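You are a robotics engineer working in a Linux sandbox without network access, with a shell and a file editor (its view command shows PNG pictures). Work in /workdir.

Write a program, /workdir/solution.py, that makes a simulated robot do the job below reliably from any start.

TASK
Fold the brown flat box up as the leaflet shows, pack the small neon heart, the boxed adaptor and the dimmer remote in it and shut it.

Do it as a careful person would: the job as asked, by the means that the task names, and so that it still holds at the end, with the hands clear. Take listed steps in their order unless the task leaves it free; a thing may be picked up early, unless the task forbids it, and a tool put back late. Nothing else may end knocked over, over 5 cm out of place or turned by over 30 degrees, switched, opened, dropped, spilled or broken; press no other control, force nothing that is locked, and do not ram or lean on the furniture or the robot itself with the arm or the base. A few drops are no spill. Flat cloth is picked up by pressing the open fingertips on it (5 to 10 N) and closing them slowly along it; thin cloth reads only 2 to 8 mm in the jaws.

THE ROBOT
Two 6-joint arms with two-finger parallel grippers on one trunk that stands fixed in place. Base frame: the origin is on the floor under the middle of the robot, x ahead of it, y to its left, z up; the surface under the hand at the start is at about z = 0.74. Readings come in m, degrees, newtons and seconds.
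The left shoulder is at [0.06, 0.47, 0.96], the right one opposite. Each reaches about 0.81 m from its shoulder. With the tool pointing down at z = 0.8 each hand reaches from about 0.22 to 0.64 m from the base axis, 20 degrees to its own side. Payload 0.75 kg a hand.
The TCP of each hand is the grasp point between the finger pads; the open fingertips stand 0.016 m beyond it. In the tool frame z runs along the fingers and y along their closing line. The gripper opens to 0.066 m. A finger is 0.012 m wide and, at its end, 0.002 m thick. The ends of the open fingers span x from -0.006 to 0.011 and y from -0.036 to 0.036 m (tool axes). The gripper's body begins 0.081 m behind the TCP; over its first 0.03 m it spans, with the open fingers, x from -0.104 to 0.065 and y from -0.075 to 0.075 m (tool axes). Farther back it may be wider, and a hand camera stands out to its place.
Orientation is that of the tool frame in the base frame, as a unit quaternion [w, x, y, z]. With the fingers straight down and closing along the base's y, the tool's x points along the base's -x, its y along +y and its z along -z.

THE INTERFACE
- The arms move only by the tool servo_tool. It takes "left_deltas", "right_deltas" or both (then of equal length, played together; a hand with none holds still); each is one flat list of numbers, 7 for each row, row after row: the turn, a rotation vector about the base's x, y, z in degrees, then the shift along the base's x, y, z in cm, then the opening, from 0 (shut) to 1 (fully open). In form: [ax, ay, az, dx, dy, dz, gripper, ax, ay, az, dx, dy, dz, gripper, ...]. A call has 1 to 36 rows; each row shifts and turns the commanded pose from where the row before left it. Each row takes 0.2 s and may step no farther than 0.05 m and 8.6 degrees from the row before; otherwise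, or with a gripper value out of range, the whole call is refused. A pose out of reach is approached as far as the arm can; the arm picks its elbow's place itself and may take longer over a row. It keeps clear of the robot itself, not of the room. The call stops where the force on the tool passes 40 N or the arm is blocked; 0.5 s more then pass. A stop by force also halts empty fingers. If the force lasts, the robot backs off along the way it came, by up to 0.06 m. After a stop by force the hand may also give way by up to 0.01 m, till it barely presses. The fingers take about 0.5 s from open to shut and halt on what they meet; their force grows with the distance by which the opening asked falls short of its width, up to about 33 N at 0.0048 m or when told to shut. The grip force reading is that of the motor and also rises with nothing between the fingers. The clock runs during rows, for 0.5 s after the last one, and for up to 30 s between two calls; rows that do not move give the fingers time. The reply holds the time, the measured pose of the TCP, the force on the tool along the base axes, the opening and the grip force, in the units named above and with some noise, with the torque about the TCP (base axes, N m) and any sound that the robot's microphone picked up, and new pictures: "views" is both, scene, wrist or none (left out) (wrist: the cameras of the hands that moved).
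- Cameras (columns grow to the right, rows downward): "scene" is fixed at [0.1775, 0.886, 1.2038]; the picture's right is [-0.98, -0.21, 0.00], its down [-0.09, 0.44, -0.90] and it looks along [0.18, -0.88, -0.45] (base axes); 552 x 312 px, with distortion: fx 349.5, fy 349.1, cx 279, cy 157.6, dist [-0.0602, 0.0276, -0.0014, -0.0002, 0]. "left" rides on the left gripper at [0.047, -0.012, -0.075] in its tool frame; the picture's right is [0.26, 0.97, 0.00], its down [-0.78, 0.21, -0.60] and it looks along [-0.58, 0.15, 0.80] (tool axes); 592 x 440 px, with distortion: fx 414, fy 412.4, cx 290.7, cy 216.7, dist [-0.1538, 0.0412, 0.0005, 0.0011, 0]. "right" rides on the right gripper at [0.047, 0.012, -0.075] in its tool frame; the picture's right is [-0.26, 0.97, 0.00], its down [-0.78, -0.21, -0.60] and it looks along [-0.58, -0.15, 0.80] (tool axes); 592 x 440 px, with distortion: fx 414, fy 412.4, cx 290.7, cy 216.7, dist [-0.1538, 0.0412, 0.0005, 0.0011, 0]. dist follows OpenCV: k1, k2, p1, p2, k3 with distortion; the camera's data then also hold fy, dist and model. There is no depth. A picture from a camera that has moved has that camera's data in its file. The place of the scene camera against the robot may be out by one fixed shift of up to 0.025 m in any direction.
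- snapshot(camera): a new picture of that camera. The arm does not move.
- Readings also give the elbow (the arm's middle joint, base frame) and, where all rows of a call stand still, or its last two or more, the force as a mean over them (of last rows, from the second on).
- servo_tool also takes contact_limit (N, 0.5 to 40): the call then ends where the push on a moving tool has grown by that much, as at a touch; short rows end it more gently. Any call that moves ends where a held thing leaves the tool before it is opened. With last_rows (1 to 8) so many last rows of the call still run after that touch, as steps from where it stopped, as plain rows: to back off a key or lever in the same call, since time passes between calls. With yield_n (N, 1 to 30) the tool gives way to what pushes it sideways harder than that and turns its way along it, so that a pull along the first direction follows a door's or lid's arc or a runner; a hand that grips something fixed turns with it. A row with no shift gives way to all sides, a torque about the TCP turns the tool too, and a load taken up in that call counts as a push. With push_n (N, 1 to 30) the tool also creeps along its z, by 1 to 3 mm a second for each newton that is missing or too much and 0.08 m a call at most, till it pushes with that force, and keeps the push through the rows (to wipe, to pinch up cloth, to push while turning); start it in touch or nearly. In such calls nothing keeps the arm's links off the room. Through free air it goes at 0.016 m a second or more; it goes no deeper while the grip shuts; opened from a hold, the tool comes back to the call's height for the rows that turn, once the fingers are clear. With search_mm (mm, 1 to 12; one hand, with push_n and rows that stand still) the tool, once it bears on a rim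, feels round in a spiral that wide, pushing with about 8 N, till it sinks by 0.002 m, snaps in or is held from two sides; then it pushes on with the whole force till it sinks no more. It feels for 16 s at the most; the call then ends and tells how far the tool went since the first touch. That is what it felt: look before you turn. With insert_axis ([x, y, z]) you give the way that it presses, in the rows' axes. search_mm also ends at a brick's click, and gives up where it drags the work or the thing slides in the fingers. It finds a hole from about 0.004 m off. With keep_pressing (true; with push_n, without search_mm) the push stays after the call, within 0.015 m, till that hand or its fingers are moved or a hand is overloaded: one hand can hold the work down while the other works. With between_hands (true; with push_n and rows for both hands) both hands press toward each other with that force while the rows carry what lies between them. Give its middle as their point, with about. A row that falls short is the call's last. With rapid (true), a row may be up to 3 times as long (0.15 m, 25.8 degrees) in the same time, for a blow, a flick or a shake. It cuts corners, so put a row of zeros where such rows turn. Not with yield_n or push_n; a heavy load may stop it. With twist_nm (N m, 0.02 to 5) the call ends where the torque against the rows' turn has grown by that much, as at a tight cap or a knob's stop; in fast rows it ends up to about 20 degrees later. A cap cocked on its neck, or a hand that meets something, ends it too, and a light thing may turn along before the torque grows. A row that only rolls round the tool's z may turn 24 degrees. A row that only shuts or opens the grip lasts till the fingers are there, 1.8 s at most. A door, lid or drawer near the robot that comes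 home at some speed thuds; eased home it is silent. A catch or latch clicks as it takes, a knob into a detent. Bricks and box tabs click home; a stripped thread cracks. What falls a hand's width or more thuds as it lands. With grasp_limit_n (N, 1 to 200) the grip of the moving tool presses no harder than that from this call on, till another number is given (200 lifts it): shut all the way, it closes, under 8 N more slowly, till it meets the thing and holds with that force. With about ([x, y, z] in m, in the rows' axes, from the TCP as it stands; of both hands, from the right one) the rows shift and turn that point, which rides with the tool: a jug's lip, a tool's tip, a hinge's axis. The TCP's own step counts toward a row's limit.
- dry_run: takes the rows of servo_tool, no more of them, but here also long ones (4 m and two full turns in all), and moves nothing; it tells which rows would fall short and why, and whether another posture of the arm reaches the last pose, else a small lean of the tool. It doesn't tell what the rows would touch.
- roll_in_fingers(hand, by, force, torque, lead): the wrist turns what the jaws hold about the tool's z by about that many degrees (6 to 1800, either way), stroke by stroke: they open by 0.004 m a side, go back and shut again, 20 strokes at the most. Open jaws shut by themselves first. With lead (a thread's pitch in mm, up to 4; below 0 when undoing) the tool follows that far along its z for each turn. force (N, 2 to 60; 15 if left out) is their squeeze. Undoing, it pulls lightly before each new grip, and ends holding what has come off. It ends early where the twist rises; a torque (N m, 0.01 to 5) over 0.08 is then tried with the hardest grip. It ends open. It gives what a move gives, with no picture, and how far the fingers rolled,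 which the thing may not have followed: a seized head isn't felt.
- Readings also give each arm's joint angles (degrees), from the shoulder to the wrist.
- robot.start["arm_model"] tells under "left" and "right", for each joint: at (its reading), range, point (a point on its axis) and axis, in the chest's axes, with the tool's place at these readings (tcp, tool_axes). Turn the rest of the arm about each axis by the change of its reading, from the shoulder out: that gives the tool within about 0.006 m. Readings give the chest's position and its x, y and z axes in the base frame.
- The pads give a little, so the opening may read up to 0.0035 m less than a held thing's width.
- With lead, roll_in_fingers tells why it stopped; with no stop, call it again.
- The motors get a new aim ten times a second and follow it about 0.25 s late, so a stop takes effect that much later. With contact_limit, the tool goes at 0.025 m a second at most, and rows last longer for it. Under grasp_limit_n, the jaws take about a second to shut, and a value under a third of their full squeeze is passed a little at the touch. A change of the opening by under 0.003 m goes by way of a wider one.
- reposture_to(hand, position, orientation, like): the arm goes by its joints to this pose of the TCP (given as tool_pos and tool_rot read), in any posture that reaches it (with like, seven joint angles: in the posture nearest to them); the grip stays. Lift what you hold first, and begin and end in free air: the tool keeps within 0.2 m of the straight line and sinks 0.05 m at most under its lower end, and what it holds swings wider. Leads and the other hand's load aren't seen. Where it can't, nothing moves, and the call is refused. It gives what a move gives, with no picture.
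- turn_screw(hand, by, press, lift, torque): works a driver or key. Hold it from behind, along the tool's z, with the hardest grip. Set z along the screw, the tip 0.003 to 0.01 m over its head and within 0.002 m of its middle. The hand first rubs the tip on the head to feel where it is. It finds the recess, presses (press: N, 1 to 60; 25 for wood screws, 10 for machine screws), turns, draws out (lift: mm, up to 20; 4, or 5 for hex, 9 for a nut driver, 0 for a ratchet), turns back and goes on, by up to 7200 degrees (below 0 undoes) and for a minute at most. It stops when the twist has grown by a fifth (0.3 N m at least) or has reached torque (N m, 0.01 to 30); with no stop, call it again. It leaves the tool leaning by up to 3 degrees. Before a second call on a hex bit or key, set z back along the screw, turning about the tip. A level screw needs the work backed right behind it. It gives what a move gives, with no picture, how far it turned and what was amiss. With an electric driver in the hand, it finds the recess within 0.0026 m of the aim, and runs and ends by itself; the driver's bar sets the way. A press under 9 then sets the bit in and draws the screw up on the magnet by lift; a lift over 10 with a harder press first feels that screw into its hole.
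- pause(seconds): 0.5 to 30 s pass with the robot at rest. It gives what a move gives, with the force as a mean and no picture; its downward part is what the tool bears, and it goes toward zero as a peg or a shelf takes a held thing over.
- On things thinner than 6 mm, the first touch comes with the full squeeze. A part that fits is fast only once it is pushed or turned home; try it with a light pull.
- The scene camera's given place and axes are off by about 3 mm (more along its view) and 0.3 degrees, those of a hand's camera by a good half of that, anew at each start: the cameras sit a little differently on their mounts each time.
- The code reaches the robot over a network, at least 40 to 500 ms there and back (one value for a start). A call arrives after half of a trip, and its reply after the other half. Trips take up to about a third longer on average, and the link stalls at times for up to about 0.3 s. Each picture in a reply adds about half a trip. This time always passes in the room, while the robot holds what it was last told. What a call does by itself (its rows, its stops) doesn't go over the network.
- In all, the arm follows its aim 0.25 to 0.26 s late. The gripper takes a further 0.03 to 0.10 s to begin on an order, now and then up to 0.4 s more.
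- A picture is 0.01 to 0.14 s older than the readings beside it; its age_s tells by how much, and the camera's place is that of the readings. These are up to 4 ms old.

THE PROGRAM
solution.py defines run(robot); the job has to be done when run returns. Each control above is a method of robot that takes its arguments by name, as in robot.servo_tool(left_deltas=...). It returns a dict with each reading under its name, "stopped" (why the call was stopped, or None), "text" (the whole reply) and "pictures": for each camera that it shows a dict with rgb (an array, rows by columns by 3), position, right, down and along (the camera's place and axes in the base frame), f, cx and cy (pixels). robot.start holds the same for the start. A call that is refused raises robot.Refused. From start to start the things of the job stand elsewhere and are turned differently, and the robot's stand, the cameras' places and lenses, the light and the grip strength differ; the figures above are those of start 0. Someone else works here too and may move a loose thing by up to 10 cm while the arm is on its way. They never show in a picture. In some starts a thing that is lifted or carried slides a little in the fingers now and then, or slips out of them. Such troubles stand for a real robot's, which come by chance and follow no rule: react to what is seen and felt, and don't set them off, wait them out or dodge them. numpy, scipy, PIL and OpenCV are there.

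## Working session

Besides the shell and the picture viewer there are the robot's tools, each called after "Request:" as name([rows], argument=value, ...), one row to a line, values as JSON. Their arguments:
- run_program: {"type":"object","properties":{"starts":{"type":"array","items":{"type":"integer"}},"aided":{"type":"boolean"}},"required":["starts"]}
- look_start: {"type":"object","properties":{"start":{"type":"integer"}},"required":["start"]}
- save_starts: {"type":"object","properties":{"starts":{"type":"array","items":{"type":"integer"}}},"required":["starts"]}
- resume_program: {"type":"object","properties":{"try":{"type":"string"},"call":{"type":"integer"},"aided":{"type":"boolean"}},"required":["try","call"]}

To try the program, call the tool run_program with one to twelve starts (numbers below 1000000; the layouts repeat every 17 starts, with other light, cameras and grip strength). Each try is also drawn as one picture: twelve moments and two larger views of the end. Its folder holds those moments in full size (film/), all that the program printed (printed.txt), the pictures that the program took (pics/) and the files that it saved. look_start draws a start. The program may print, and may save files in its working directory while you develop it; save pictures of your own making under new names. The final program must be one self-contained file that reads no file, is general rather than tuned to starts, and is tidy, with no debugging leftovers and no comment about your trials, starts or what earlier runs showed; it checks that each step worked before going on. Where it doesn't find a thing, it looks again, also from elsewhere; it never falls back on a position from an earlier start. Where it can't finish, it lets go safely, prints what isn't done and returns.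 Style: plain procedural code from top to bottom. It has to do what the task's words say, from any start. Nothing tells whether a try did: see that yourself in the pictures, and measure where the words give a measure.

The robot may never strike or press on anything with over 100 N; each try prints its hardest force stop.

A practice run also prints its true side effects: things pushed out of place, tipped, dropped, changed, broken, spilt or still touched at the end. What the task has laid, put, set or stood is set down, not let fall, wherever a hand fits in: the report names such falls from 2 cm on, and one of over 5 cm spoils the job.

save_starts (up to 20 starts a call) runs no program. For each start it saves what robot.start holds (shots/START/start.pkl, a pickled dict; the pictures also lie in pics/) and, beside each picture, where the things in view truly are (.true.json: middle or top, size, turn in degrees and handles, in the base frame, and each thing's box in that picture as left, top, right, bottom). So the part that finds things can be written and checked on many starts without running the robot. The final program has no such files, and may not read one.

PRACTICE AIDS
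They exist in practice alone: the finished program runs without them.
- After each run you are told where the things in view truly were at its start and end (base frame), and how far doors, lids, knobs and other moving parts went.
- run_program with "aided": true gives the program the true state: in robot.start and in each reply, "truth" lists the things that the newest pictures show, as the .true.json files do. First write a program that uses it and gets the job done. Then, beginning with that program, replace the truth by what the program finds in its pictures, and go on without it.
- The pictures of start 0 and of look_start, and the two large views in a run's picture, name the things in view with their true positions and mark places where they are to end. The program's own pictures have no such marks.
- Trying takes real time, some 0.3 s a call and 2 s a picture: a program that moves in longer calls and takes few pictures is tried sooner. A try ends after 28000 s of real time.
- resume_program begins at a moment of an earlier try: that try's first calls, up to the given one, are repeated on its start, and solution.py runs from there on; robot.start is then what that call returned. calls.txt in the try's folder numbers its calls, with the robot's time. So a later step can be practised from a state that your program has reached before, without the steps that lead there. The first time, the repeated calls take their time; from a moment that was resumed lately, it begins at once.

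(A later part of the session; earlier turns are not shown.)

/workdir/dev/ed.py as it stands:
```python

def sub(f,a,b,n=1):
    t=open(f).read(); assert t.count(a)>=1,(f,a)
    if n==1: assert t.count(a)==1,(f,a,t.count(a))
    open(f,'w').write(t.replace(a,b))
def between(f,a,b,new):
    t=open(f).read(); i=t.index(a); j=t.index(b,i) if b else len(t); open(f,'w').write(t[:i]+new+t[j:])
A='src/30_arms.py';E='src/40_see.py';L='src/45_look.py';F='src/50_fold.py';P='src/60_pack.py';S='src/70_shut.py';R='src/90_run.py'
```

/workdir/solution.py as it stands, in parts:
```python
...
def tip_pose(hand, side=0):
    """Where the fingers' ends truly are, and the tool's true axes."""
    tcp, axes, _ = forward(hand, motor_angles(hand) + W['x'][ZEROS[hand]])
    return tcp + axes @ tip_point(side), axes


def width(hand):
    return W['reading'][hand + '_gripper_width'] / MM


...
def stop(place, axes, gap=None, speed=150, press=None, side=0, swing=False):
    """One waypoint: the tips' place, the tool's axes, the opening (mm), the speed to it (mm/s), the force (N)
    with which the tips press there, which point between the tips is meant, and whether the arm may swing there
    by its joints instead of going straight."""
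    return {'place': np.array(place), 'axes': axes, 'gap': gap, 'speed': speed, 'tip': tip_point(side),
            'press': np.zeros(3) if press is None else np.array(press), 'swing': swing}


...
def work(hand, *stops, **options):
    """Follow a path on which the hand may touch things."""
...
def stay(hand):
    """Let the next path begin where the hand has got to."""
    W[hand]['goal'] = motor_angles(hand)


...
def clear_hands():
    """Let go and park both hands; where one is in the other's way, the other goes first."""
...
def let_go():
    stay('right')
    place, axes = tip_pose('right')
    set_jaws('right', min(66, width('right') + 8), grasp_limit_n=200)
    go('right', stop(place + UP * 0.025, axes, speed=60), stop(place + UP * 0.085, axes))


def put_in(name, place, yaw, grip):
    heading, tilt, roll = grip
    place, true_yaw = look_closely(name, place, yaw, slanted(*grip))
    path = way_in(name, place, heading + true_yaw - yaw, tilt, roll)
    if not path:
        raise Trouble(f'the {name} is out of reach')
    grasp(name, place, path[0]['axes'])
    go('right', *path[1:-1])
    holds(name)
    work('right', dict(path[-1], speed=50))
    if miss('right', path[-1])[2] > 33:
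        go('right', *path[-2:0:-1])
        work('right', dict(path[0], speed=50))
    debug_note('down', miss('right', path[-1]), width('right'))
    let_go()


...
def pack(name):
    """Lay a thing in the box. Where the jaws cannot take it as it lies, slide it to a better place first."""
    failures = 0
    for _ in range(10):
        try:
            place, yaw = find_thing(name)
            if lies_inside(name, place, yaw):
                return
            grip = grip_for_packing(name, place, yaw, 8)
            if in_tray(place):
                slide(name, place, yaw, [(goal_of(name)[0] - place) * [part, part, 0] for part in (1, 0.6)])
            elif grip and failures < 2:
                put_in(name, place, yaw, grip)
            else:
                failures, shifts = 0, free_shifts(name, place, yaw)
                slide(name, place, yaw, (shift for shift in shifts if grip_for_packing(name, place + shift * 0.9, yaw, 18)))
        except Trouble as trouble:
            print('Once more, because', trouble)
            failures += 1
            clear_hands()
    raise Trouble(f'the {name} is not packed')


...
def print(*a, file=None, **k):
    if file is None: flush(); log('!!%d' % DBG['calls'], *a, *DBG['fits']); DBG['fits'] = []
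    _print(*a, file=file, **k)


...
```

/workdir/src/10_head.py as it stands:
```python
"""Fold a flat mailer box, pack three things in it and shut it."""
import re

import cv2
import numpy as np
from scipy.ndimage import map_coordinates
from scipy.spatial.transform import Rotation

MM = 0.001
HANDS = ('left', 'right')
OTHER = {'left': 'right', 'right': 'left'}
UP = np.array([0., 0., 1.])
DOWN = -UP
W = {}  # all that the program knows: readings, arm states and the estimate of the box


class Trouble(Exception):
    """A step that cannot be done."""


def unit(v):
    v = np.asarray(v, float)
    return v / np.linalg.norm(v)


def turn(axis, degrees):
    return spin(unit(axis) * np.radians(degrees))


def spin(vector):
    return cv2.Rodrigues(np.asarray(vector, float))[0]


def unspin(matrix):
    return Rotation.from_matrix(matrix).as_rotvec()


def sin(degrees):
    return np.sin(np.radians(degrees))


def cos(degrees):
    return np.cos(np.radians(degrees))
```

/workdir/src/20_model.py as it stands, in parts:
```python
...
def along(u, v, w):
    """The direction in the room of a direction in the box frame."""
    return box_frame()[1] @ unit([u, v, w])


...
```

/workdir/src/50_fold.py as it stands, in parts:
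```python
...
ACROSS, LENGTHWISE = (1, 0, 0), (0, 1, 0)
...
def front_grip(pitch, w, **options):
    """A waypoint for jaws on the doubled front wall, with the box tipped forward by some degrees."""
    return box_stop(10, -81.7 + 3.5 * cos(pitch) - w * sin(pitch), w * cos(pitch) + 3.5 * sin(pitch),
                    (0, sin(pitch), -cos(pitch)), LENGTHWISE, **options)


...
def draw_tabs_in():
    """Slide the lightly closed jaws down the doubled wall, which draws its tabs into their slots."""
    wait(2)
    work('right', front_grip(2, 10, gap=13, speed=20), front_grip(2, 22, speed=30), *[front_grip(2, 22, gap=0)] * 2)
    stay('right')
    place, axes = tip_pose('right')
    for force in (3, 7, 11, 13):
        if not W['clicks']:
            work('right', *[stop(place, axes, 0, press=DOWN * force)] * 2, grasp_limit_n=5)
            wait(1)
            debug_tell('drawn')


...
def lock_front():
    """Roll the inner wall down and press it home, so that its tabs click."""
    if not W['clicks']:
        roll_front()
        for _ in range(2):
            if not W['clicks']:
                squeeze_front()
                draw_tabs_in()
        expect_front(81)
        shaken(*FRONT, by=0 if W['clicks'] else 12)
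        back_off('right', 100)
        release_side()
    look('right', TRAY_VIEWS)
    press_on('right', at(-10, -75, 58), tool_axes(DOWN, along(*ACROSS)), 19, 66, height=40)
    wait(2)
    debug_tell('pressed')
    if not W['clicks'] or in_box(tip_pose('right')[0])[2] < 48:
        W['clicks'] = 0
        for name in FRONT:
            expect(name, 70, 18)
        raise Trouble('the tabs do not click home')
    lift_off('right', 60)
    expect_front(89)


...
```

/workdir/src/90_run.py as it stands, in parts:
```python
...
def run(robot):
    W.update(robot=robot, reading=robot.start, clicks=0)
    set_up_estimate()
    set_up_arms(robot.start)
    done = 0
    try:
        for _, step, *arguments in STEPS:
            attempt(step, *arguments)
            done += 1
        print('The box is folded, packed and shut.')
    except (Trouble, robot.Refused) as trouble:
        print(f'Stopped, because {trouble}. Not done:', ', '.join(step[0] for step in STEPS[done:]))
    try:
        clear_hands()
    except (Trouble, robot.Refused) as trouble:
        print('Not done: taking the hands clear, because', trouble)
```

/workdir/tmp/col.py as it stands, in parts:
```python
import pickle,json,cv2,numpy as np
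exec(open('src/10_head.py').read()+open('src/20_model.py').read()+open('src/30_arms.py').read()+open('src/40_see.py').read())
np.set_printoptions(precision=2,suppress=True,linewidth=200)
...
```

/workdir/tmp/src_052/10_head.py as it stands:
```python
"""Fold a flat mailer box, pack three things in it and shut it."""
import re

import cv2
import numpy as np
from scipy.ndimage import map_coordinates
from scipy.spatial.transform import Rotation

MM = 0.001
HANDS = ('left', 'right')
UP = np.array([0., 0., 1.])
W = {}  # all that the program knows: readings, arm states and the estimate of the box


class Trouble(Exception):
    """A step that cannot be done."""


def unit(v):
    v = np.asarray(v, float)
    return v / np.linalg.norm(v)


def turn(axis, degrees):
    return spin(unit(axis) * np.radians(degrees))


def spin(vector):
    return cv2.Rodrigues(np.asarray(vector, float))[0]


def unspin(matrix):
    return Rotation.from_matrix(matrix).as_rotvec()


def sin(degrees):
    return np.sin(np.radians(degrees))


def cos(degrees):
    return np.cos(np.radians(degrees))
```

```bash
cd /workdir; for r in 079 080 081; do dev/lg $r . 30 190; done; for r in 079_start39 080_start44 081_start27; do echo; awk '$3=="r"' runs/$r/moves.txt | sed -n 3,24p | cut -c1-100; done
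```

```text
--- runs/079_start39
== 07 236 t464 >> locking the front wall
L239 t470 (0.371 0.239 3) e(8 1 0) l94:0.99
    jaws 2.2
L246 t491 (0.357 0.087 1) e(8 1 0) l95:0.98
    jaws 1.9
L251 t503 (0.358 0.086 1) e(7 1 0) r109:0.97
    jaws 17.0 5.7 jaws 8.4 4.5
T262 drawn (0.351, 0.078, 0.742, -1.0, 0) front=90 fre+=90 fre-=90 inner=107 side+=89 side-=90 top=73
T265 drawn (0.35, 0.077, 0.742, -2.0, 0) front=90 fre+=90 fre-=90 inner=102 side+=89 side-=90 top=78
T268 drawn (0.35, 0.077, 0.742, -2.0, 1) front=90 fre+=90 fre-=90 inner=100 side+=89 side-=90 top=80
L274 t546 (0.360 0.080 0) e(8 1 0) r254:1.00
T281 pressed (0.351, 0.079, 0.743, 0.0, 1) front=90 fre+=90 fre-=90 inner=87 side+=90 side-=90 top=92
T283 done (0.351, 0.076, 0.741, 0.0, 0) front=90 fre+=90 fre-=90 inner=87 side+=90 side-=90 top=93
== 08 283 t563 
--- runs/080_start44
== 07 233 t472 >> locking the front wall
L236 t479 (0.363 0.231 1) e(3 2 -0) l106:0.96
    jaws 1.9
L243 t500 (0.353 0.085 0) e(2 1 -1) l76:0.97
    jaws 1.9
L248 t513 (0.351 0.080 1) e(-1 -2 -0) r132:0.99
    jaws 9.6 6.3 jaws 8.4 6.9
T259 drawn (0.351, 0.075, 0.742, -1.0, 0) front=90 fre+=90 fre-=90 inner=107 side+=88 side-=90 top=73
T262 drawn (0.351, 0.075, 0.742, -1.0, 0) front=90 fre+=90 fre-=90 inner=104 side+=89 side-=90 top=76
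T265 drawn (0.35, 0.074, 0.742, -2.0, 0) front=90 fre+=90 fre-=90 inner=101 side+=89 side-=90 top=79
#266 t546 r [  2.8 -87.2   7.4] e[-4.1 -3.5 -5.9] F[3. 7. 9.] w9.6 N6 heard: click, click
T268 drawn (0.35, 0.074, 0.742, -2.0, 0) front=90 fre+=90 fre-=90 inner=100 side+=89 side-=90 top=80
L274 t561 (0.354 0.076 -0) e(1 -2 -0) r204:1.00
T281 pressed (0.353, 0.077, 0.743, 0.0, 1) front=90 fre+=90 fre-=90 inner=87 side+=90 side-=90 top=93
T283 done (0.352, 0.073, 0.742, 0.0, 0) front=90 fre+=90 fre-=90 inner=86 side+=90 side-=90 top=93
== 08 283 t579 
--- runs/081_start27
== 07 263 t544 >> locking the front wall
L266 t551 (0.366 0.232 2) e(1 2 -1) top=49/40 inner=0/11 l103:0.95
    jaws 2.1
L273 t573 (0.358 0.089 0) e(1 3 -1) top=49/40 inner=0/11 l106:0.98
    jaws 2.1
L278 t586 (0.360 0.082 0) e(0 -3 0) top=49/40 inner=0/11 r128:1.00
    jaws 14.5 6.2 jaws 8.6 5.3
T289 drawn (0.357, 0.074, 0.742, -3.0, 0) front=90 fre+=90 fre-=90 inner=106 side+=89 side-=90 top=74
T292 drawn (0.357, 0.074, 0.742, -4.0, 0) front=90 fre+=90 fre-=90 inner=104 side+=89 side-=90 top=76
T295 drawn (0.357, 0.072, 0.742, -4.0, 0) front=90 fre+=90 fre-=90 inner=102 side+=89 side-=90 top=79
#296 t621 r [ -1.8 -91.4   4.9] e[-7.4 -6.  -7. ] F[3. 7. 7.] w10.1 N6 heard: click, click 
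T298 drawn (0.356, 0.072, 0.742, -4.0, 0) front=90 fre+=90 fre-=90 inner=100 side+=89 side-=90 top=80
L304 t636 (0.365 0.076 -1) e(3 -2 -0) r240:0.97
T311 pressed (0.361, 0.078, 0.744, 0.0, 2) front=90 fre+=90 fre-=90 inner=86 side+=90 side-=90 top=93
T313 done (0.36, 0.073, 0.742, 0.0, 0) front=90 fre+=90 fre-=90 inner=86 side+=90 side-=90 top=93
== 08 313 t654 

#252 t506 r [   6.9 -178.7   80. ] e[-3.1  0.3  0.8] F[-2. -4.  1.] w59.9 N0 
#253 t511 r [ 14.8 -67.4  44.3] e[ 4.8 -5.5 -3.9] F[-2. -3.  3.] w53.7 N1 
#254 t513 r [ 10.3 -71.   14.2] e[ 0.3 -2.5 -4.2] F[1. 3. 4.] w39.2 N1 
#255 t515 r [  9.8 -73.9   6. ] e[-0.1 -0.9 -2.5] F[2. 3. 3.] w27.8 N5 
#256 t517 r [ 10.3 -78.9   5.7] e[ 0.3 -0.4 -2.4] F[4. 5. 0.] w17.0 N20 
#257 t519 r [ 11.4 -81.3   4.5] e[ 1.4 -2.9 -3.6] F[3. 5. 0.] w8.4 N20 
#259 t524 r [  9.1 -84.7  13.1] e[-0.9 -5.8 -9. ] F[4. 8. 0.] w8.6 N20 
#260 t525 r [  6.7 -86.6  10.4] e[-2.3 -1.9 -2.6] F[3. 7. 0.] w9.5 N6 
#263 t528 r [  4.9 -88.5   9.4] e[-4.2 -3.8 -3.7] F[-3.  0.  3.] w9.7 N6 
#266 t532 r [  4.9 -89.1   8. ] e[-4.1 -4.4 -5.1] F[0. 4. 8.] w9.7 N5 
#269 t535 r [  3.8 -92.7   2.9] e[-1.  -3.5 -4.7] F[ 2.  4. -2.] w23.8 N0 
#270 t538 r [  7.9 -90.8 102.7] e[ 1.5 -0.8 -4.9] F[ 0.  0. -2.] w23.5 N0 
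#273 t546 r [ -37.5 -105.4  141.2] e[ 2.5 -0.4  1.2] F[ 4.  7. -0.] w65.9 N0 
#275 t552 r [-11.1 -73.   97.9] e[-1.1  2.  -0.1] F[1. 1. 1.] w65.9 N0 
#276 t553 r [-12.3 -78.   75.6] e[-2.3 -3.  -0.4] F[ 4.  6. -1.] w65.9 N0 
#277 t554 r [ -9.9 -74.2  76.9] e[0.1 0.8 0.9] F[-3. -5. -1.] w65.9 N0 
#278 t556 r [ -9.9 -75.5  57.3] e[ 0.1 -0.5  2.3] F[0. 2. 8.] w65.9 N0 
#279 t558 r [-10.  -77.3  56.2] e[-0.1 -1.8 -1.1] F[ 3.  3. 31.] w65.3 N0 
#282 t563 r [ -8.3 -78.8 115.4] e[ 1.5 -1.1 -0.4] F[-1. -1. -2.] w65.9 N0 

#249 t516 r [   8.4 -180.5   79.4] e[-1.6 -1.5  0.1] F[-2. -3.  0.] w60.0 N0 
#250 t520 r [ 12.5 -66.8  42.3] e[ 2.5 -5.  -5.9] F[-3. -6.  3.] w54.0 N0 
#251 t523 r [  9.2 -70.   14.4] e[-0.8 -1.5 -3.9] F[0. 2. 6.] w39.8 N1 
#252 t525 r [  8.2 -71.3   6. ] e[-1.7  1.7 -2.5] F[1. 3. 7.] w29.0 N4 
#253 t527 r [  8.6 -79.6   6.3] e[-1.3 -1.1 -1.8] F[ 3.  4. -1.] w9.6 N27 
#254 t529 r [  8.  -81.    6.9] e[-1.9 -2.5 -1.2] F[-0. -1.  0.] w8.4 N30 
#256 t534 r [  6.8 -83.7  13.2] e[-3.2 -4.8 -8.9] F[4. 7. 1.] w8.4 N30 
#257 t535 r [  4.5 -85.3  10.1] e[-2.4 -1.5 -3.1] F[3. 7. 1.] w9.4 N7 
#260 t539 r [  4.5 -85.7   9.4] e[-2.3 -2.  -3.8] F[4. 8. 7.] w9.4 N7 
#263 t542 r [  3.3 -86.7   8.8] e[-3.6 -2.9 -4.5] F[1. 4. 7.] w9.4 N8 
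#266 t546 r [  2.8 -87.2   7.4] e[-4.1 -3.5 -5.9] F[3. 7. 9.] w9.6 N6 heard: click, click
#269 t551 r [ -1.  -91.6   1.6] e[-3.5 -4.2 -5.4] F[ 1.  3. -2.] w24.2 N0 
#270 t553 r [  2.8 -90.  101.7] e[-0.2 -1.  -5.3] F[ 0.  1. -3.] w24.0 N0 
#273 t561 r [ -38.  -105.   140.4] e[ 2.  -0.   0.4] F[3. 5. 0.] w66.0 N0 
#275 t568 r [-11.5 -75.8  98.3] e[-1.5 -0.8  0.3] F[-3. -5. -0.] w66.0 N0 
#276 t569 r [-12.2 -76.2  74.2] e[-2.2 -1.2 -1.8] F[ 3.  6. -1.] w66.0 N0 
#277 t570 r [ -9.8 -74.   78.2] e[0.2 1.  2.2] F[-2. -1. -2.] w66.0 N0 
#278 t572 r [-10.  -75.8  55. ] e[ 0.  -0.8  0. ] F[-1.  1.  4.] w66.0 N0 
#279 t574 r [ -9.8 -76.4  53.4] e[ 0.1 -0.6 -1.6] F[ 3.  6. 30.] w66.0 N0 
#282 t579 r [ -9.1 -75.8 112.1] e[ 0.8  1.  -1.1] F[ 0.  0. -2.] w66.0 N0 

#279 t589 r [   9.5 -178.9   79. ] e[-0.5  0.  -0.2] F[-3. -3.  1.] w60.0 N0 
#280 t594 r [ 12.1 -68.1  43.2] e[ 2.1 -6.2 -4.9] F[-1. -5.  3.] w54.0 N0 
#281 t596 r [  7.3 -71.8  15.5] e[-2.7 -3.3 -2.9] F[1. 1. 5.] w39.8 N1 
#282 t598 r [  5.5 -72.9   6. ] e[-4.4  0.1 -2.5] F[3. 6. 3.] w28.9 N1 
#283 t600 r [  6.4 -79.5   6.2] e[-3.6 -1.  -1.9] F[1. 6. 0.] w14.5 N19 
#284 t602 r [  7.3 -82.1   5.3] e[-2.7 -3.6 -2.8] F[3. 6. 0.] w8.6 N20 
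#286 t607 r [  5.6 -85.4  11.9] e[ -4.4  -6.5 -10.2] F[3. 6. 1.] w8.8 N20 
#287 t608 r [  0.1 -89.4   7.3] e[-5.5 -4.  -4.6] F[ 2.  8. -0.] w9.8 N6 
#290 t612 r [ -0.5 -90.2   6.4] e[-6.2 -4.7 -5.5] F[5. 9. 4.] w9.9 N6 
#293 t616 r [ -1.6 -91.4   6.1] e[-7.3 -6.  -5.8] F[2. 5. 8.] w10.0 N6 
#296 t621 r [ -1.8 -91.4   4.9] e[-7.4 -6.  -7. ] F[3. 7. 7.] w10.1 N6 heard: click, click 
#299 t626 r [ -3.5 -97.8   2.8] e[-1.5 -6.2 -1.7] F[ 2.  4. -1.] w24.2 N1 
#300 t628 r [ -1.1 -94.2 100.9] e[-0.7 -2.2 -3.7] F[-1. -1. -2.] w24.0 N0 
#303 t636 r [ -36.9 -104.7  140.8] e[3.1 0.3 0.8] F[4. 5. 1.] w66.0 N0 
#305 t643 r [-13.5 -75.6  98.9] e[-3.5 -0.6  0.9] F[-4. -7.  0.] w66.0 N0 
#306 t644 r [-11.5 -76.5  73.9] e[-1.5 -1.5 -2.1] F[ 4.  6. -2.] w66.0 N0 
#307 t646 r [ -8.7 -75.6  74.6] e[ 1.3 -0.6 -1.4] F[ 3.  5. -1.] w66.0 N0 
#308 t647 r [ -9.6 -75.6  57.8] e[ 0.4 -0.6  2.8] F[1. 0. 1.] w66.0 N0 
#309 t649 r [ -9.5 -77.5  55. ] e[ 0.1 -1.9 -2.8] F[ 6.  8. 30.] w65.9 N0 
#312 t654 r [ -9.9 -77.9 117. ] e[-0.3 -0.1  2.2] F[ 0. -1. -2.] w66.0 N0 
```

```bash
cd /workdir; python3 - <<'E'
import sys; sys.path.insert(0,'dev')
from ed import *
sub(F,"front_grip(2, 22, speed=30), *[front_grip(2, 22, gap=0)] * 2)","front_grip(2, 28, speed=30), *[front_grip(2, 28, gap=0)] * 2)")
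sub(F,"along(*ACROSS)), 19, 66, height=40)","along(*ACROSS)), 17, 66, height=40)")
E
sed -n 1,14p runs/078_start45/moves.txt | cut -c1-150; echo; awk '{n=substr($1,2)+0} n>=112 && n<=126' runs/078_start45/moves.txt | cut -c1-130; echo; awk '{n=substr($1,2)+0} n>=100 && n<=114' runs/078_start41/moves.txt | cut -c1-130; dev/lg 078_start45 . 22 220; dev/lg 078_start41 "== 02" 14 220
```

```text
#1 t2 r [ -48.7 -417.4  247.4] e[1.3 2.6 7.4] F[2. 3. 1.] w66.0 N0 
#2 t5 l [  0.4  29.  256.7] e[ 0.4 -1.  -3.3] F[-1.  1.  0.] w66.0 N0 
#4 t6 l [  1.6 229.6 270.3] e[ 1.6 -0.4 10.3] F[ 2. -1.  2.] w66.0 N0 
#6 t11 l [28.  60.9 97.9] e[-2.   0.9 -5.1] F[1. 1. 1.] w30.1 N0 
#7 t12 l [28.8 61.2 22.1] e[-1.2  1.2  1.1] F[-0. -0.  3.] w30.1 N0 
#8 t14 l [29.9 60.7  2.4] e[-0.   0.7  2.4] F[-2.  3. 13.] w29.5 N0 
#9 t15 l [30.  60.9  2.2] e[ 0.   0.2 -0.2] F[ 1.  0. 24.] w29.5 N0 
#10 t16 l [43.8 66.6  2.5] e[-47.1 -36.    0. ] F[0. 0. 4.] w30.1 N0  stopped in row 5 (left hand): the force on the tool passed its limit at 40 N (th
#11 t17 r [  88.7 -426.2  246.5] e[ 0.  0. -0.] F[1. 0. 1.] w66.0 N0 
#12 t19 r [  88.  -427.2  321.8] e[-0.6  0.1 -4.6] F[ 0.  0. -2.] w66.0 N0 
#13 t20 r [  89.3 -427.7  239.4] e[ 1.1 -0.3 -0.6] F[-0. -0.  1.] w66.0 N0 
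#14 t21 l [44.3 66.   2.5] e[ 0.6 -0.5 -0.1] F[ 2.  1. -2.] w44.0 N0 
#15 t23 l [46.9 63.9 83.1] e[ 2.3 -2.9  0.6] F[-1.  0. -2.] w44.0 N0 
#16 t24 l [47.1 63.6 84.1] e[ 0.2 -0.2  1. ] F[ 0.  1. -2.] w58.0 N0 

#112 t160 l [-119.7  -18.3    1.3] e[-0.8  0.  -0.2] F[-3.  1. 21.] w59.8 N6 
#113 t161 l [-119.1  -18.2    8.4] e[-1.3  0.2 -0.2] F[-5.  3. 24.] w58.9 N8 
#114 t163 l [-116.9  -18.3   14.9] e[-1.4  0.1  0.4] F[-3.  0. 20.] w58.0 N9 
#115 t164 l [-115.8  -18.1   20.1] e[-3.6  0.2  0.5] F[-5.  1. 21.] w53.9 N8 
#116 t166 l [-115.8  -17.9   23.1] e[-8.6  0.4  0.7] F[-8.  4. 25.] w49.6 N6 
#117 t166 l [-115.5  -17.8   23.2] e[-9.9  0.5  2.4] F[-8.  3. 25.] w49.6 N10 
#118 t167 l [-115.4  -17.9   23.2] e[-9.8  0.4  2.4] F[-10.   3.  25.] w49.6 N9 
#119 t168 l [-115.3  -18.    23.2] e[-9.7  0.3  2.4] F[-8.  3. 25.] w49.6 N10 
#120 t169 l [-115.3  -18.    23.2] e[-9.7  0.3  2.4] F[-8.  3. 24.] w49.6 N10 
#121 t170 l [-116.2  -18.1   26.9] e[ 15.5   0.  -67.9] F[-1. -0.  1.] w39.1 N0  stopped in row 3 (left hand): the force on the to
#122 t170 r [ -62.2 -483.8  234.3] e[ 0.5 -0.8 -0.6] F[ 0. -0.  1.] w66.0 N0 
#123 t172 r [ -61.6 -483.2  318.4] e[ 0.4 -1.1  3.5] F[-0. -1. -1.] w66.0 N0 
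#124 t173 r [ -62.8 -482.6  238.4] e[-0.9  0.1 -2. ] F[-1.  0.  1.] w66.0 N0 
#125 t174 l [-115.9  -18.6   26.4] e[-0.4 -0.1  0.6] F[-2.  0.  3.] w58.6 N0 
#126 t176 l [-52.8 -20.3  74.9] e[ 3.1 -1.3 -4.2] F[-4.  1.  1.] w59.2 N0 

#100 t155 l [-76.9  38.9 141. ] e[ 1.1 -1.1  1. ] F[-0.  1. -2.] w65.0 N0 
#102 t157 l [-123.2  -18.4   74.8] e[-2.2  1.6 -4. ] F[1. 0. 1.] w65.0 N0 
#103 t158 l [-122.1  -19.4   20.2] e[-1.1  0.6  0.9] F[ 0. -0.  1.] w65.0 N0 
#104 t159 l [-118.9  -20.8    1.8] e[ 2.1 -0.8  1.4] F[-4.  3.  7.] w64.8 N0 
#105 t160 l [-118.7  -21.     1.7] e[ 0.2 -0.2 -0.1] F[-4.  3. 25.] w64.6 N0 
#106 t162 l [-116.4  -20.9    1.9] e[ 0.  -0.1  0. ] F[-4.  3. 25.] w59.5 N10 
#107 t163 l [-115.5  -21.2    8.9] e[-0.4 -0.3  0.3] F[-4.  3. 25.] w58.1 N10 
#108 t165 l [-113.1  -21.    14.8] e[-0.5 -0.1  0.5] F[-2.  3. 25.] w56.4 N8 
#109 t167 l [-114.7  -21.7   23.3] e[-5.6 -0.8  4.2] F[-4.  2. 10.] w62.9 N0  stopped in row 3 (left hand): the force on the tool 
#110 t168 r [ -59.3 -484.1  246.5] e[-0.2 -0.  -1.5] F[3. 2. 1.] w66.0 N0 
#111 t169 r [ -62.3 -485.4  326. ] e[-3.   0.2 -2. ] F[-1. -1. -2.] w66.0 N0 
#112 t171 r [ -59.7 -482.2  239.1] e[ 0.9 -0.1 -2. ] F[1. 0. 1.] w66.0 N0 
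#113 t172 l [-112.4  -22.5   23. ] e[-1.  -0.5  2.1] F[-4.  2. 10.] w62.6 N0 
#114 t174 l [-59.4 -23.2  80.5] e[ 5.  -1.  -5.1] F[-1. -1. -3.] w64.6 N0 
--- runs/078_start45
== 00 0 t0 >> finding the flat box
#10 t16 l [43.8 66.6  2.5] e[-47.1 -36.    0. ] F[0. 0. 4.] w30.1 N0  stopped in row 5 (left hand): the force on the tool passed its limit at 40 N ; 
!!10  the left hand was stopped (stopped in row 5 (left hand): the force on the tool passed its limit at 40 N ; ) l97:0.98 l168:0.95
L46 t71 (0.327 0.213 -3) l103:1.00 l179:0.96 l106:1.00 l110:1.00 l97:1.00 l113:0.99 l69:0.97 l88:1.00 l118:0.97 l93:0.99 l91:1.00
== 01 46 t71 >> folding up the far side
L48 t73 (0.326 0.213 -3) side+=0 l112:0.98
    tilt -2.7 caught 56.4 [93.7  0.4  2.5] [150.    0.7  -0.1] | 11 55.8 8.1 | 23 54.2 8.2 | 35 49.3 9.7 | 46 49.3 8.8 | 46 49.3 9.2 | 46 49.3 9.3 | 46 49.3 9.6
L64 t92 (0.323 0.216 -1) side+=23 l107:0.98
    caught 54.2 [89.3  0.6  2.5] [143.4   0.6   0.5] | 11 52.4 9.0 | 23 46.8 6.3 | 35 44.0 7.9 | 46 43.4 14.5 | 46 43.1 14.7 | 46 43.1 14.3 | 46 43.1 14.4
L80 t111 (0.319 0.220 -2) side+=38 l109:0.99
    caught 49.0 [88.5  1.3  2.5] [137.5   1.3   0.5] | 11 38.7 3.1 | 23 27.6 1.0 | 35 15.5 3.3
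#89 t122 l [96.8  4.5  6.6] e[ 3.1  3.5 -1.8] F[-1.  2.  4.] w5.3 N5  stopped in row 3 (left hand): the held thing left the tool; 
#90 t123 l [96.4  4.5  6.1] e[ 2.7  3.5 -2.3] F[ 1. -0.  3.] w4.3 N4  stopped in row 1 (left hand): the held thing left the tool; 
    | 46 4.3 4.4
L93 t128 (0.319 0.223 -3) side+=68 l102:1.00
    jaws 1.9
L103 t150 (0.396 0.231 -1) side+=84 l107:0.95
== 02 103 t150 >> folding up the near side
L105 t151 (0.396 0.231 -1) l109:0.96
L107 t153 (0.396 0.232 -0) side-=0 l115:0.99
    tilt -2.7 caught 59.8 [-89.8 -18.4   2.7] [-149.5  -18.2   -0. ] | 11 58.9 7.7 | 23 58.0 8.8 | 35 53.9 7.5 | 46 49.6 5.9 | 46 49.6 9.6 | 46 49.6 9.4 | 46 49.6 9.7 | 46 49.6 10.3
#121 t170 l [-116.2  -18.1   26.9] e[ 15.5   0.  -67.9] F[-1. -0.  1.] w39.1 N0  stopped in row 3 (left hand): the force on the tool passed its limit at 40 N ; 
--- runs/078_start41
== 02 85 t134 >> folding up the near side
L87 t135 (0.396 0.230 -1) l97:0.98
L89 t138 (0.395 0.231 -1) side-=-0 l112:0.99
    tilt -2.8 caught 65.3 [-87.2 -18.5   2.6] [-152.5  -18.3   -0.3] | 11 60.0 9.3 | 23 58.8 9.0 | 35 50.6 7.9 | 46 37.4 0.1
L101 t155 (0.396 0.231 -1) side-=14 l106:1.00
    caught 59.5 [-86.6 -20.9   2.7] [-146.1  -20.9    1.1] | 11 58.1 10.2 | 23 56.4 8.5
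#109 t167 l [-114.7  -21.7   23.3] e[-5.6 -0.8  4.2] F[-4.  2. 10.] w62.9 N0  stopped in row 3 (left hand): the force on the tool passed its limit at 40 N ; 
!!109  the left hand was stopped (stopped in row 3 (left hand): the force on the tool passed its limit at 40 N ; )
L119 t183 (0.403 0.232 -0) l100:1.00
L121 t185 (0.404 0.231 0) side-=26 l123:0.99
    caught 54.7 [-87.7 -19.3   2.6] [-142.4  -19.1    0.7] | 11 52.8 7.8 | 23 46.8 7.5 | 35 43.7 8.0 | 46 42.2 14.5 | 46 42.2 15.0 | 46 42.2 14.6 | 46 42.2 14.4 | 46 42.2 14.1
L137 t206 (0.405 0.232 0) side-=42 l124:1.00
    caught 44.4 [-89.6 -17.2   2.8] [-134.   -17.3    1.1] | 11 36.2 0.0 | 23 25.4 2.1 | 35 13.2 1.6 | 46 2.4 16.4
L149 t224 (0.402 0.234 1) side-=71 l126:0.99
```

```bash
cd /workdir; dev/lg 078_start38 "== 16" 16 170; awk '{n=substr($1,2)+0} n>=420 && n<=430' runs/078_start38/moves.txt | cut -c1-170; dev/lg 078_start49 "== 14" 14 170;  awk '{n=substr($1,2)+0} n>=383 && n<=388' runs/078_start49/moves.txt | cut -c1-130; dev/lg 078_start43 "== 14" 16 170
```

```text
--- runs/078_start38
== 16 418 t906 >> packing the dimmer remote
L420 t908 (0.358 0.081 1) r166:0.93
S422 remote 0.75W (0.326 -0.145 78)
S424 remote 0.82W (0.324 -0.145 77)
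    jaws 0.0
!!428  the dimmer remote is not in the hand
L438 t941 (0.359 0.080 1) r163:0.99
S440 remote 0.72W (0.331 -0.094 76)
S442 remote 0.82W (0.330 -0.095 256)
    jaws 33.0 jaws 33.0 down [-1.7 -1.5  3.9] 33.0
L452 t970 (0.358 0.077 2) r156:0.92
S452 remote 0.85W (0.323 0.045 180)
== 17 452 t970 >> checking the contents
L454 t972 (0.357 0.076 3) r167:0.92
S454  heart 0.81W (0.326 0.118 90)
L456 t974 (0.357 0.077 3) r168:0.96
#421 t912 r [  75.6 -440.9  334.2] e[3.1 1.5 3.8] F[4. 0. 2.] w66.0 N0 
#423 t916 r [ -53.3 -268.7   66.1] e[-6.3 -1.2  0.2] F[1. 0. 1.] w66.0 N0 
#425 t918 r [ -37.2 -226.3   28.5] e[ 1.4 -1.3 -1.5] F[-1. -2.  2.] w50.4 N0 
#426 t919 r [ -39.2 -224.1   29.9] e[-0.6  0.9 -0.2] F[ 2. -0. -3.] w50.4 N0 
#427 t921 r [ -40.2 -227.1    1.9] e[-1.6 -2.1 -0.1] F[1. 1. 2.] w50.4 N0 
#428 t924 r [ -37.7 -229.2    1. ] e[ 0.9 -4.2 -1. ] F[1. 0. 2.] w0.0 N18 
#429 t925 l [-22.5 344.  239.3] e[0.9 1.5 0.1] F[ 3. -1.  0.] w66.0 N0 
#430 t927 l [-23.4 342.3 318.5] e[-0.1  0.  -0.7] F[-0.  1. -2.] w66.0 N0 
--- runs/078_start49
== 14 350 t700 >> packing the neon heart
L353 t707 (0.355 0.073 0) r166:0.99
S357  heart 0.78W (0.525 -0.056 123)
S369  heart 0.79W (0.524 -0.056 123)
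    slide [-60.   0.   0.] 12 [-1.3  1.4  9.5]
L380 t755 (0.355 0.074 0) r169:0.98
S382  heart 0.74W (0.458 -0.064 123)
S384  heart 0.76W (0.456 -0.061 123)
!!387  the right hand has landed on something
L397 t782 (0.354 0.073 0) r161:0.98
S399  heart 0.74W (0.459 -0.060 122)
S401  heart 0.76W (0.456 -0.058 123)
    jaws 57.1 jaws 57.1 down [ 2.8 -1.5  4.5] 57.1
L410 t803 (0.353 0.073 0) r170:0.98
#383 t762 r [ 127.  -182.1   46. ] e[-4.6 -0.1 -9.7] F[1. 0. 2.] w65.7 N0 
#385 t764 r [ 100.4 -136.8   25.7] e[-0.6 -1.4 -0.3] F[-5. -4.  2.] w65.7 N0 
#386 t765 r [ 100.7 -136.1   25.8] e[-0.3 -0.7 -0.2] F[-4. -3. -0.] w65.7 N0 
#387 t766 r [ 104.8 -131.8    9.7] e[ 3.7  3.5 12.7] F[-5. -6. 12.] w66.0 N1 
#388 t767 l [-27.3 349.7 240. ] e[-0.1  0.  -0.1] F[2. 1. 1.] w66.0 N0 
--- runs/078_start43
== 14 370 t832 >> packing the neon heart
L373 t840 (0.351 0.087 -0) r178:1.00
S375  heart 0.79W (0.500 -0.186 201)
S377  heart 0.45W (0.491 -0.143 200)
!!377  the neon heart is not where it was
L385 t864 (0.351 0.086 -0) r164:0.99
S387  heart 0.70 (0.487 -0.106 197)
S389  heart 0.76W (0.483 -0.110 198)
S391  heart 0.78W (0.485 -0.114 198)
    jaws 57.2 jaws 57.2 down [ 2.4 -1.2  3.6] 57.2
L401 t894 (0.351 0.087 -0) r168:0.99
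S401  heart 0.82W (0.320 0.126 270)
== 15 401 t894 >> packing the boxed adaptor
L403 t897 (0.351 0.086 -0) r166:0.99
S405 daptor 0.78W (0.397 -0.226 265)
S407 daptor 0.77W (0.398 -0.229 264)
```

```bash
cd /workdir; python3 - <<'E'
import sys; sys.path.insert(0,'dev')
from ed import *
sub(P,'''def put_in(name''','''def set_down():
    """Lower what the right hand may still hold till it rests on something, and let go of it."""
    if W['right']['grip'] == 0 and width('right') > 8:
        stay('right')
        place, axes = tip_pose('right')
        with suppress(Trouble):
            work('right', stop(np.r_[place[:2], W['x'][3]], axes, speed=50), contact_limit=18)
        let_go()


def put_in(name''')
sub(P,'''            failures += 1
            clear_hands()''','''            failures += 1
            set_down()
            clear_hands()''')
sub('src/10_head.py','import re\n','import re\nfrom contextlib import suppress\n')
sub(R,'''    except (Trouble, robot.Refused) as trouble:
        print(f'Stopped''','''    except Exception as trouble:
        print(f'Stopped''')
E
cat > dev/final.py <<'E'
"""final.py [out]: the finished solution.py, without the development hooks"""
import glob, re, sys, ast
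text = ''.join(open(f).read() for f in sorted(glob.glob('src/[1-9]*.py')))
text = ''.join(l for l in text.splitlines(True) if not re.match(r'\s*debug_\w+\(', l))
assert 'debug' not in text
tree = ast.parse(text)
used = {n.id for n in ast.walk(tree) if isinstance(n, ast.Name) and isinstance(n.ctx, ast.Load)}
for n in tree.body:
    names = [n.name] if isinstance(n, (ast.FunctionDef, ast.ClassDef)) else [m.id for t in getattr(n, 'targets', []) for m in ast.walk(t) if isinstance(m, ast.Name)]
    for name in names:
        if name not in used and name != 'run': print('unused', name)
for f in ast.walk(tree):
    if isinstance(f, ast.FunctionDef):
        loads = {n.id for n in ast.walk(f) if isinstance(n, ast.Name) and isinstance(n.ctx, ast.Load)}
        stores = {n.id for n in ast.walk(f) if isinstance(n, ast.Name) and isinstance(n.ctx, ast.Store)} | {a.arg for a in f.args.args}
        for name in stores - loads - {'_'}: print('unused in', f.name, name)
print('long lines', [i + 1 for i, l in enumerate(text.splitlines()) if len(l) > 120])
open(sys.argv[1] if len(sys.argv) > 1 else 'solution.py', 'w').write(text)
print(len(text.splitlines()), 'lines')
E
python3 dev/final.py tmp/final.py; awk 'length>120 {print NR": "$0}' tmp/final.py
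```

```text
long lines [834, 1050, 1075, 1125, 1127, 1191, 1194, 1247, 1298, 1564, 1572, 1599, 1651, 1652]
1757 lines
834:         farthest = max((CORNERS[name] @ matrix[0] + shift[0]).max() for name, (matrix, shift) in panel_frames(W['x']).items())
1050:         return box_stop(s * (96.5 + out - 47 * sin(degrees)), end * (78.3 + 47 * cos(degrees)), w, DOWN, closing, **options)
1075:     return box_stop(u, v, w, (0, sin(tilt), -cos(tilt)), LENGTHWISE, gap=gap, side=which * gap / 2, press=press, **options)
1125:         way = [over(-150, 87, 15), over(-110, 87, 15, speed=60), over(-58, 83, 12, speed=50), over(-41, 73, 10, speed=40, push=(2, 40))]
1127:         way = [before(-150, 27, 52), before(-100, 28, 52, speed=50), before(-83, 32, 52, speed=30), over(-40, 68, 38, 54, speed=30)]
1191:         return box_stop(0, v, w, (0, -cos(slope), -sin(slope)), (0, sin(slope), -cos(slope)), gap=gap, side=gap / 2, **options)
1194:         return under(81.7 + radius * cos(degrees), radius * sin(degrees), max(45, degrees - 20), 66 if degrees < 60 else 40, **options)
1247:     flip = either_way('left', lambda way: [wing(begin, way, 50, swing=True)] + [wing(a, way) for a in np.linspace(begin, 161, 10)])
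1298:         work('left', *[edge(back + (30 - back) * t, begin + (90 - begin) * t, speed=80) for t in np.linspace(0, 1, 12)[1:]])
1564:     return sorted(shifts, key=lambda shift: np.sum(clutter * covered(np.vstack([corners, corners + shift]), fingers + shift))
1572:         for heading, tilt in [(yaw + 90, 0), (yaw - 90, 0)] + [(bearing(place), tilt) for tilt in (12, 24, 34, 42, -20)]:
1599:                 slide(name, place, yaw, (shift for shift in shifts if grip_for_packing(name, place + shift * 0.9, yaw, 18)))
1651:         place = on(folded({'back': 90, 'lid': lid, 'flap': flap}), 'flap', 0, 315.5, -away) + beyond * MM * along(0, 1, 0)
1652:         return stop(place, tool_axes(along(0, sin(tilt), -cos(tilt)), along(*LENGTHWISE)), gap, side=-gap / 2, **options)
```

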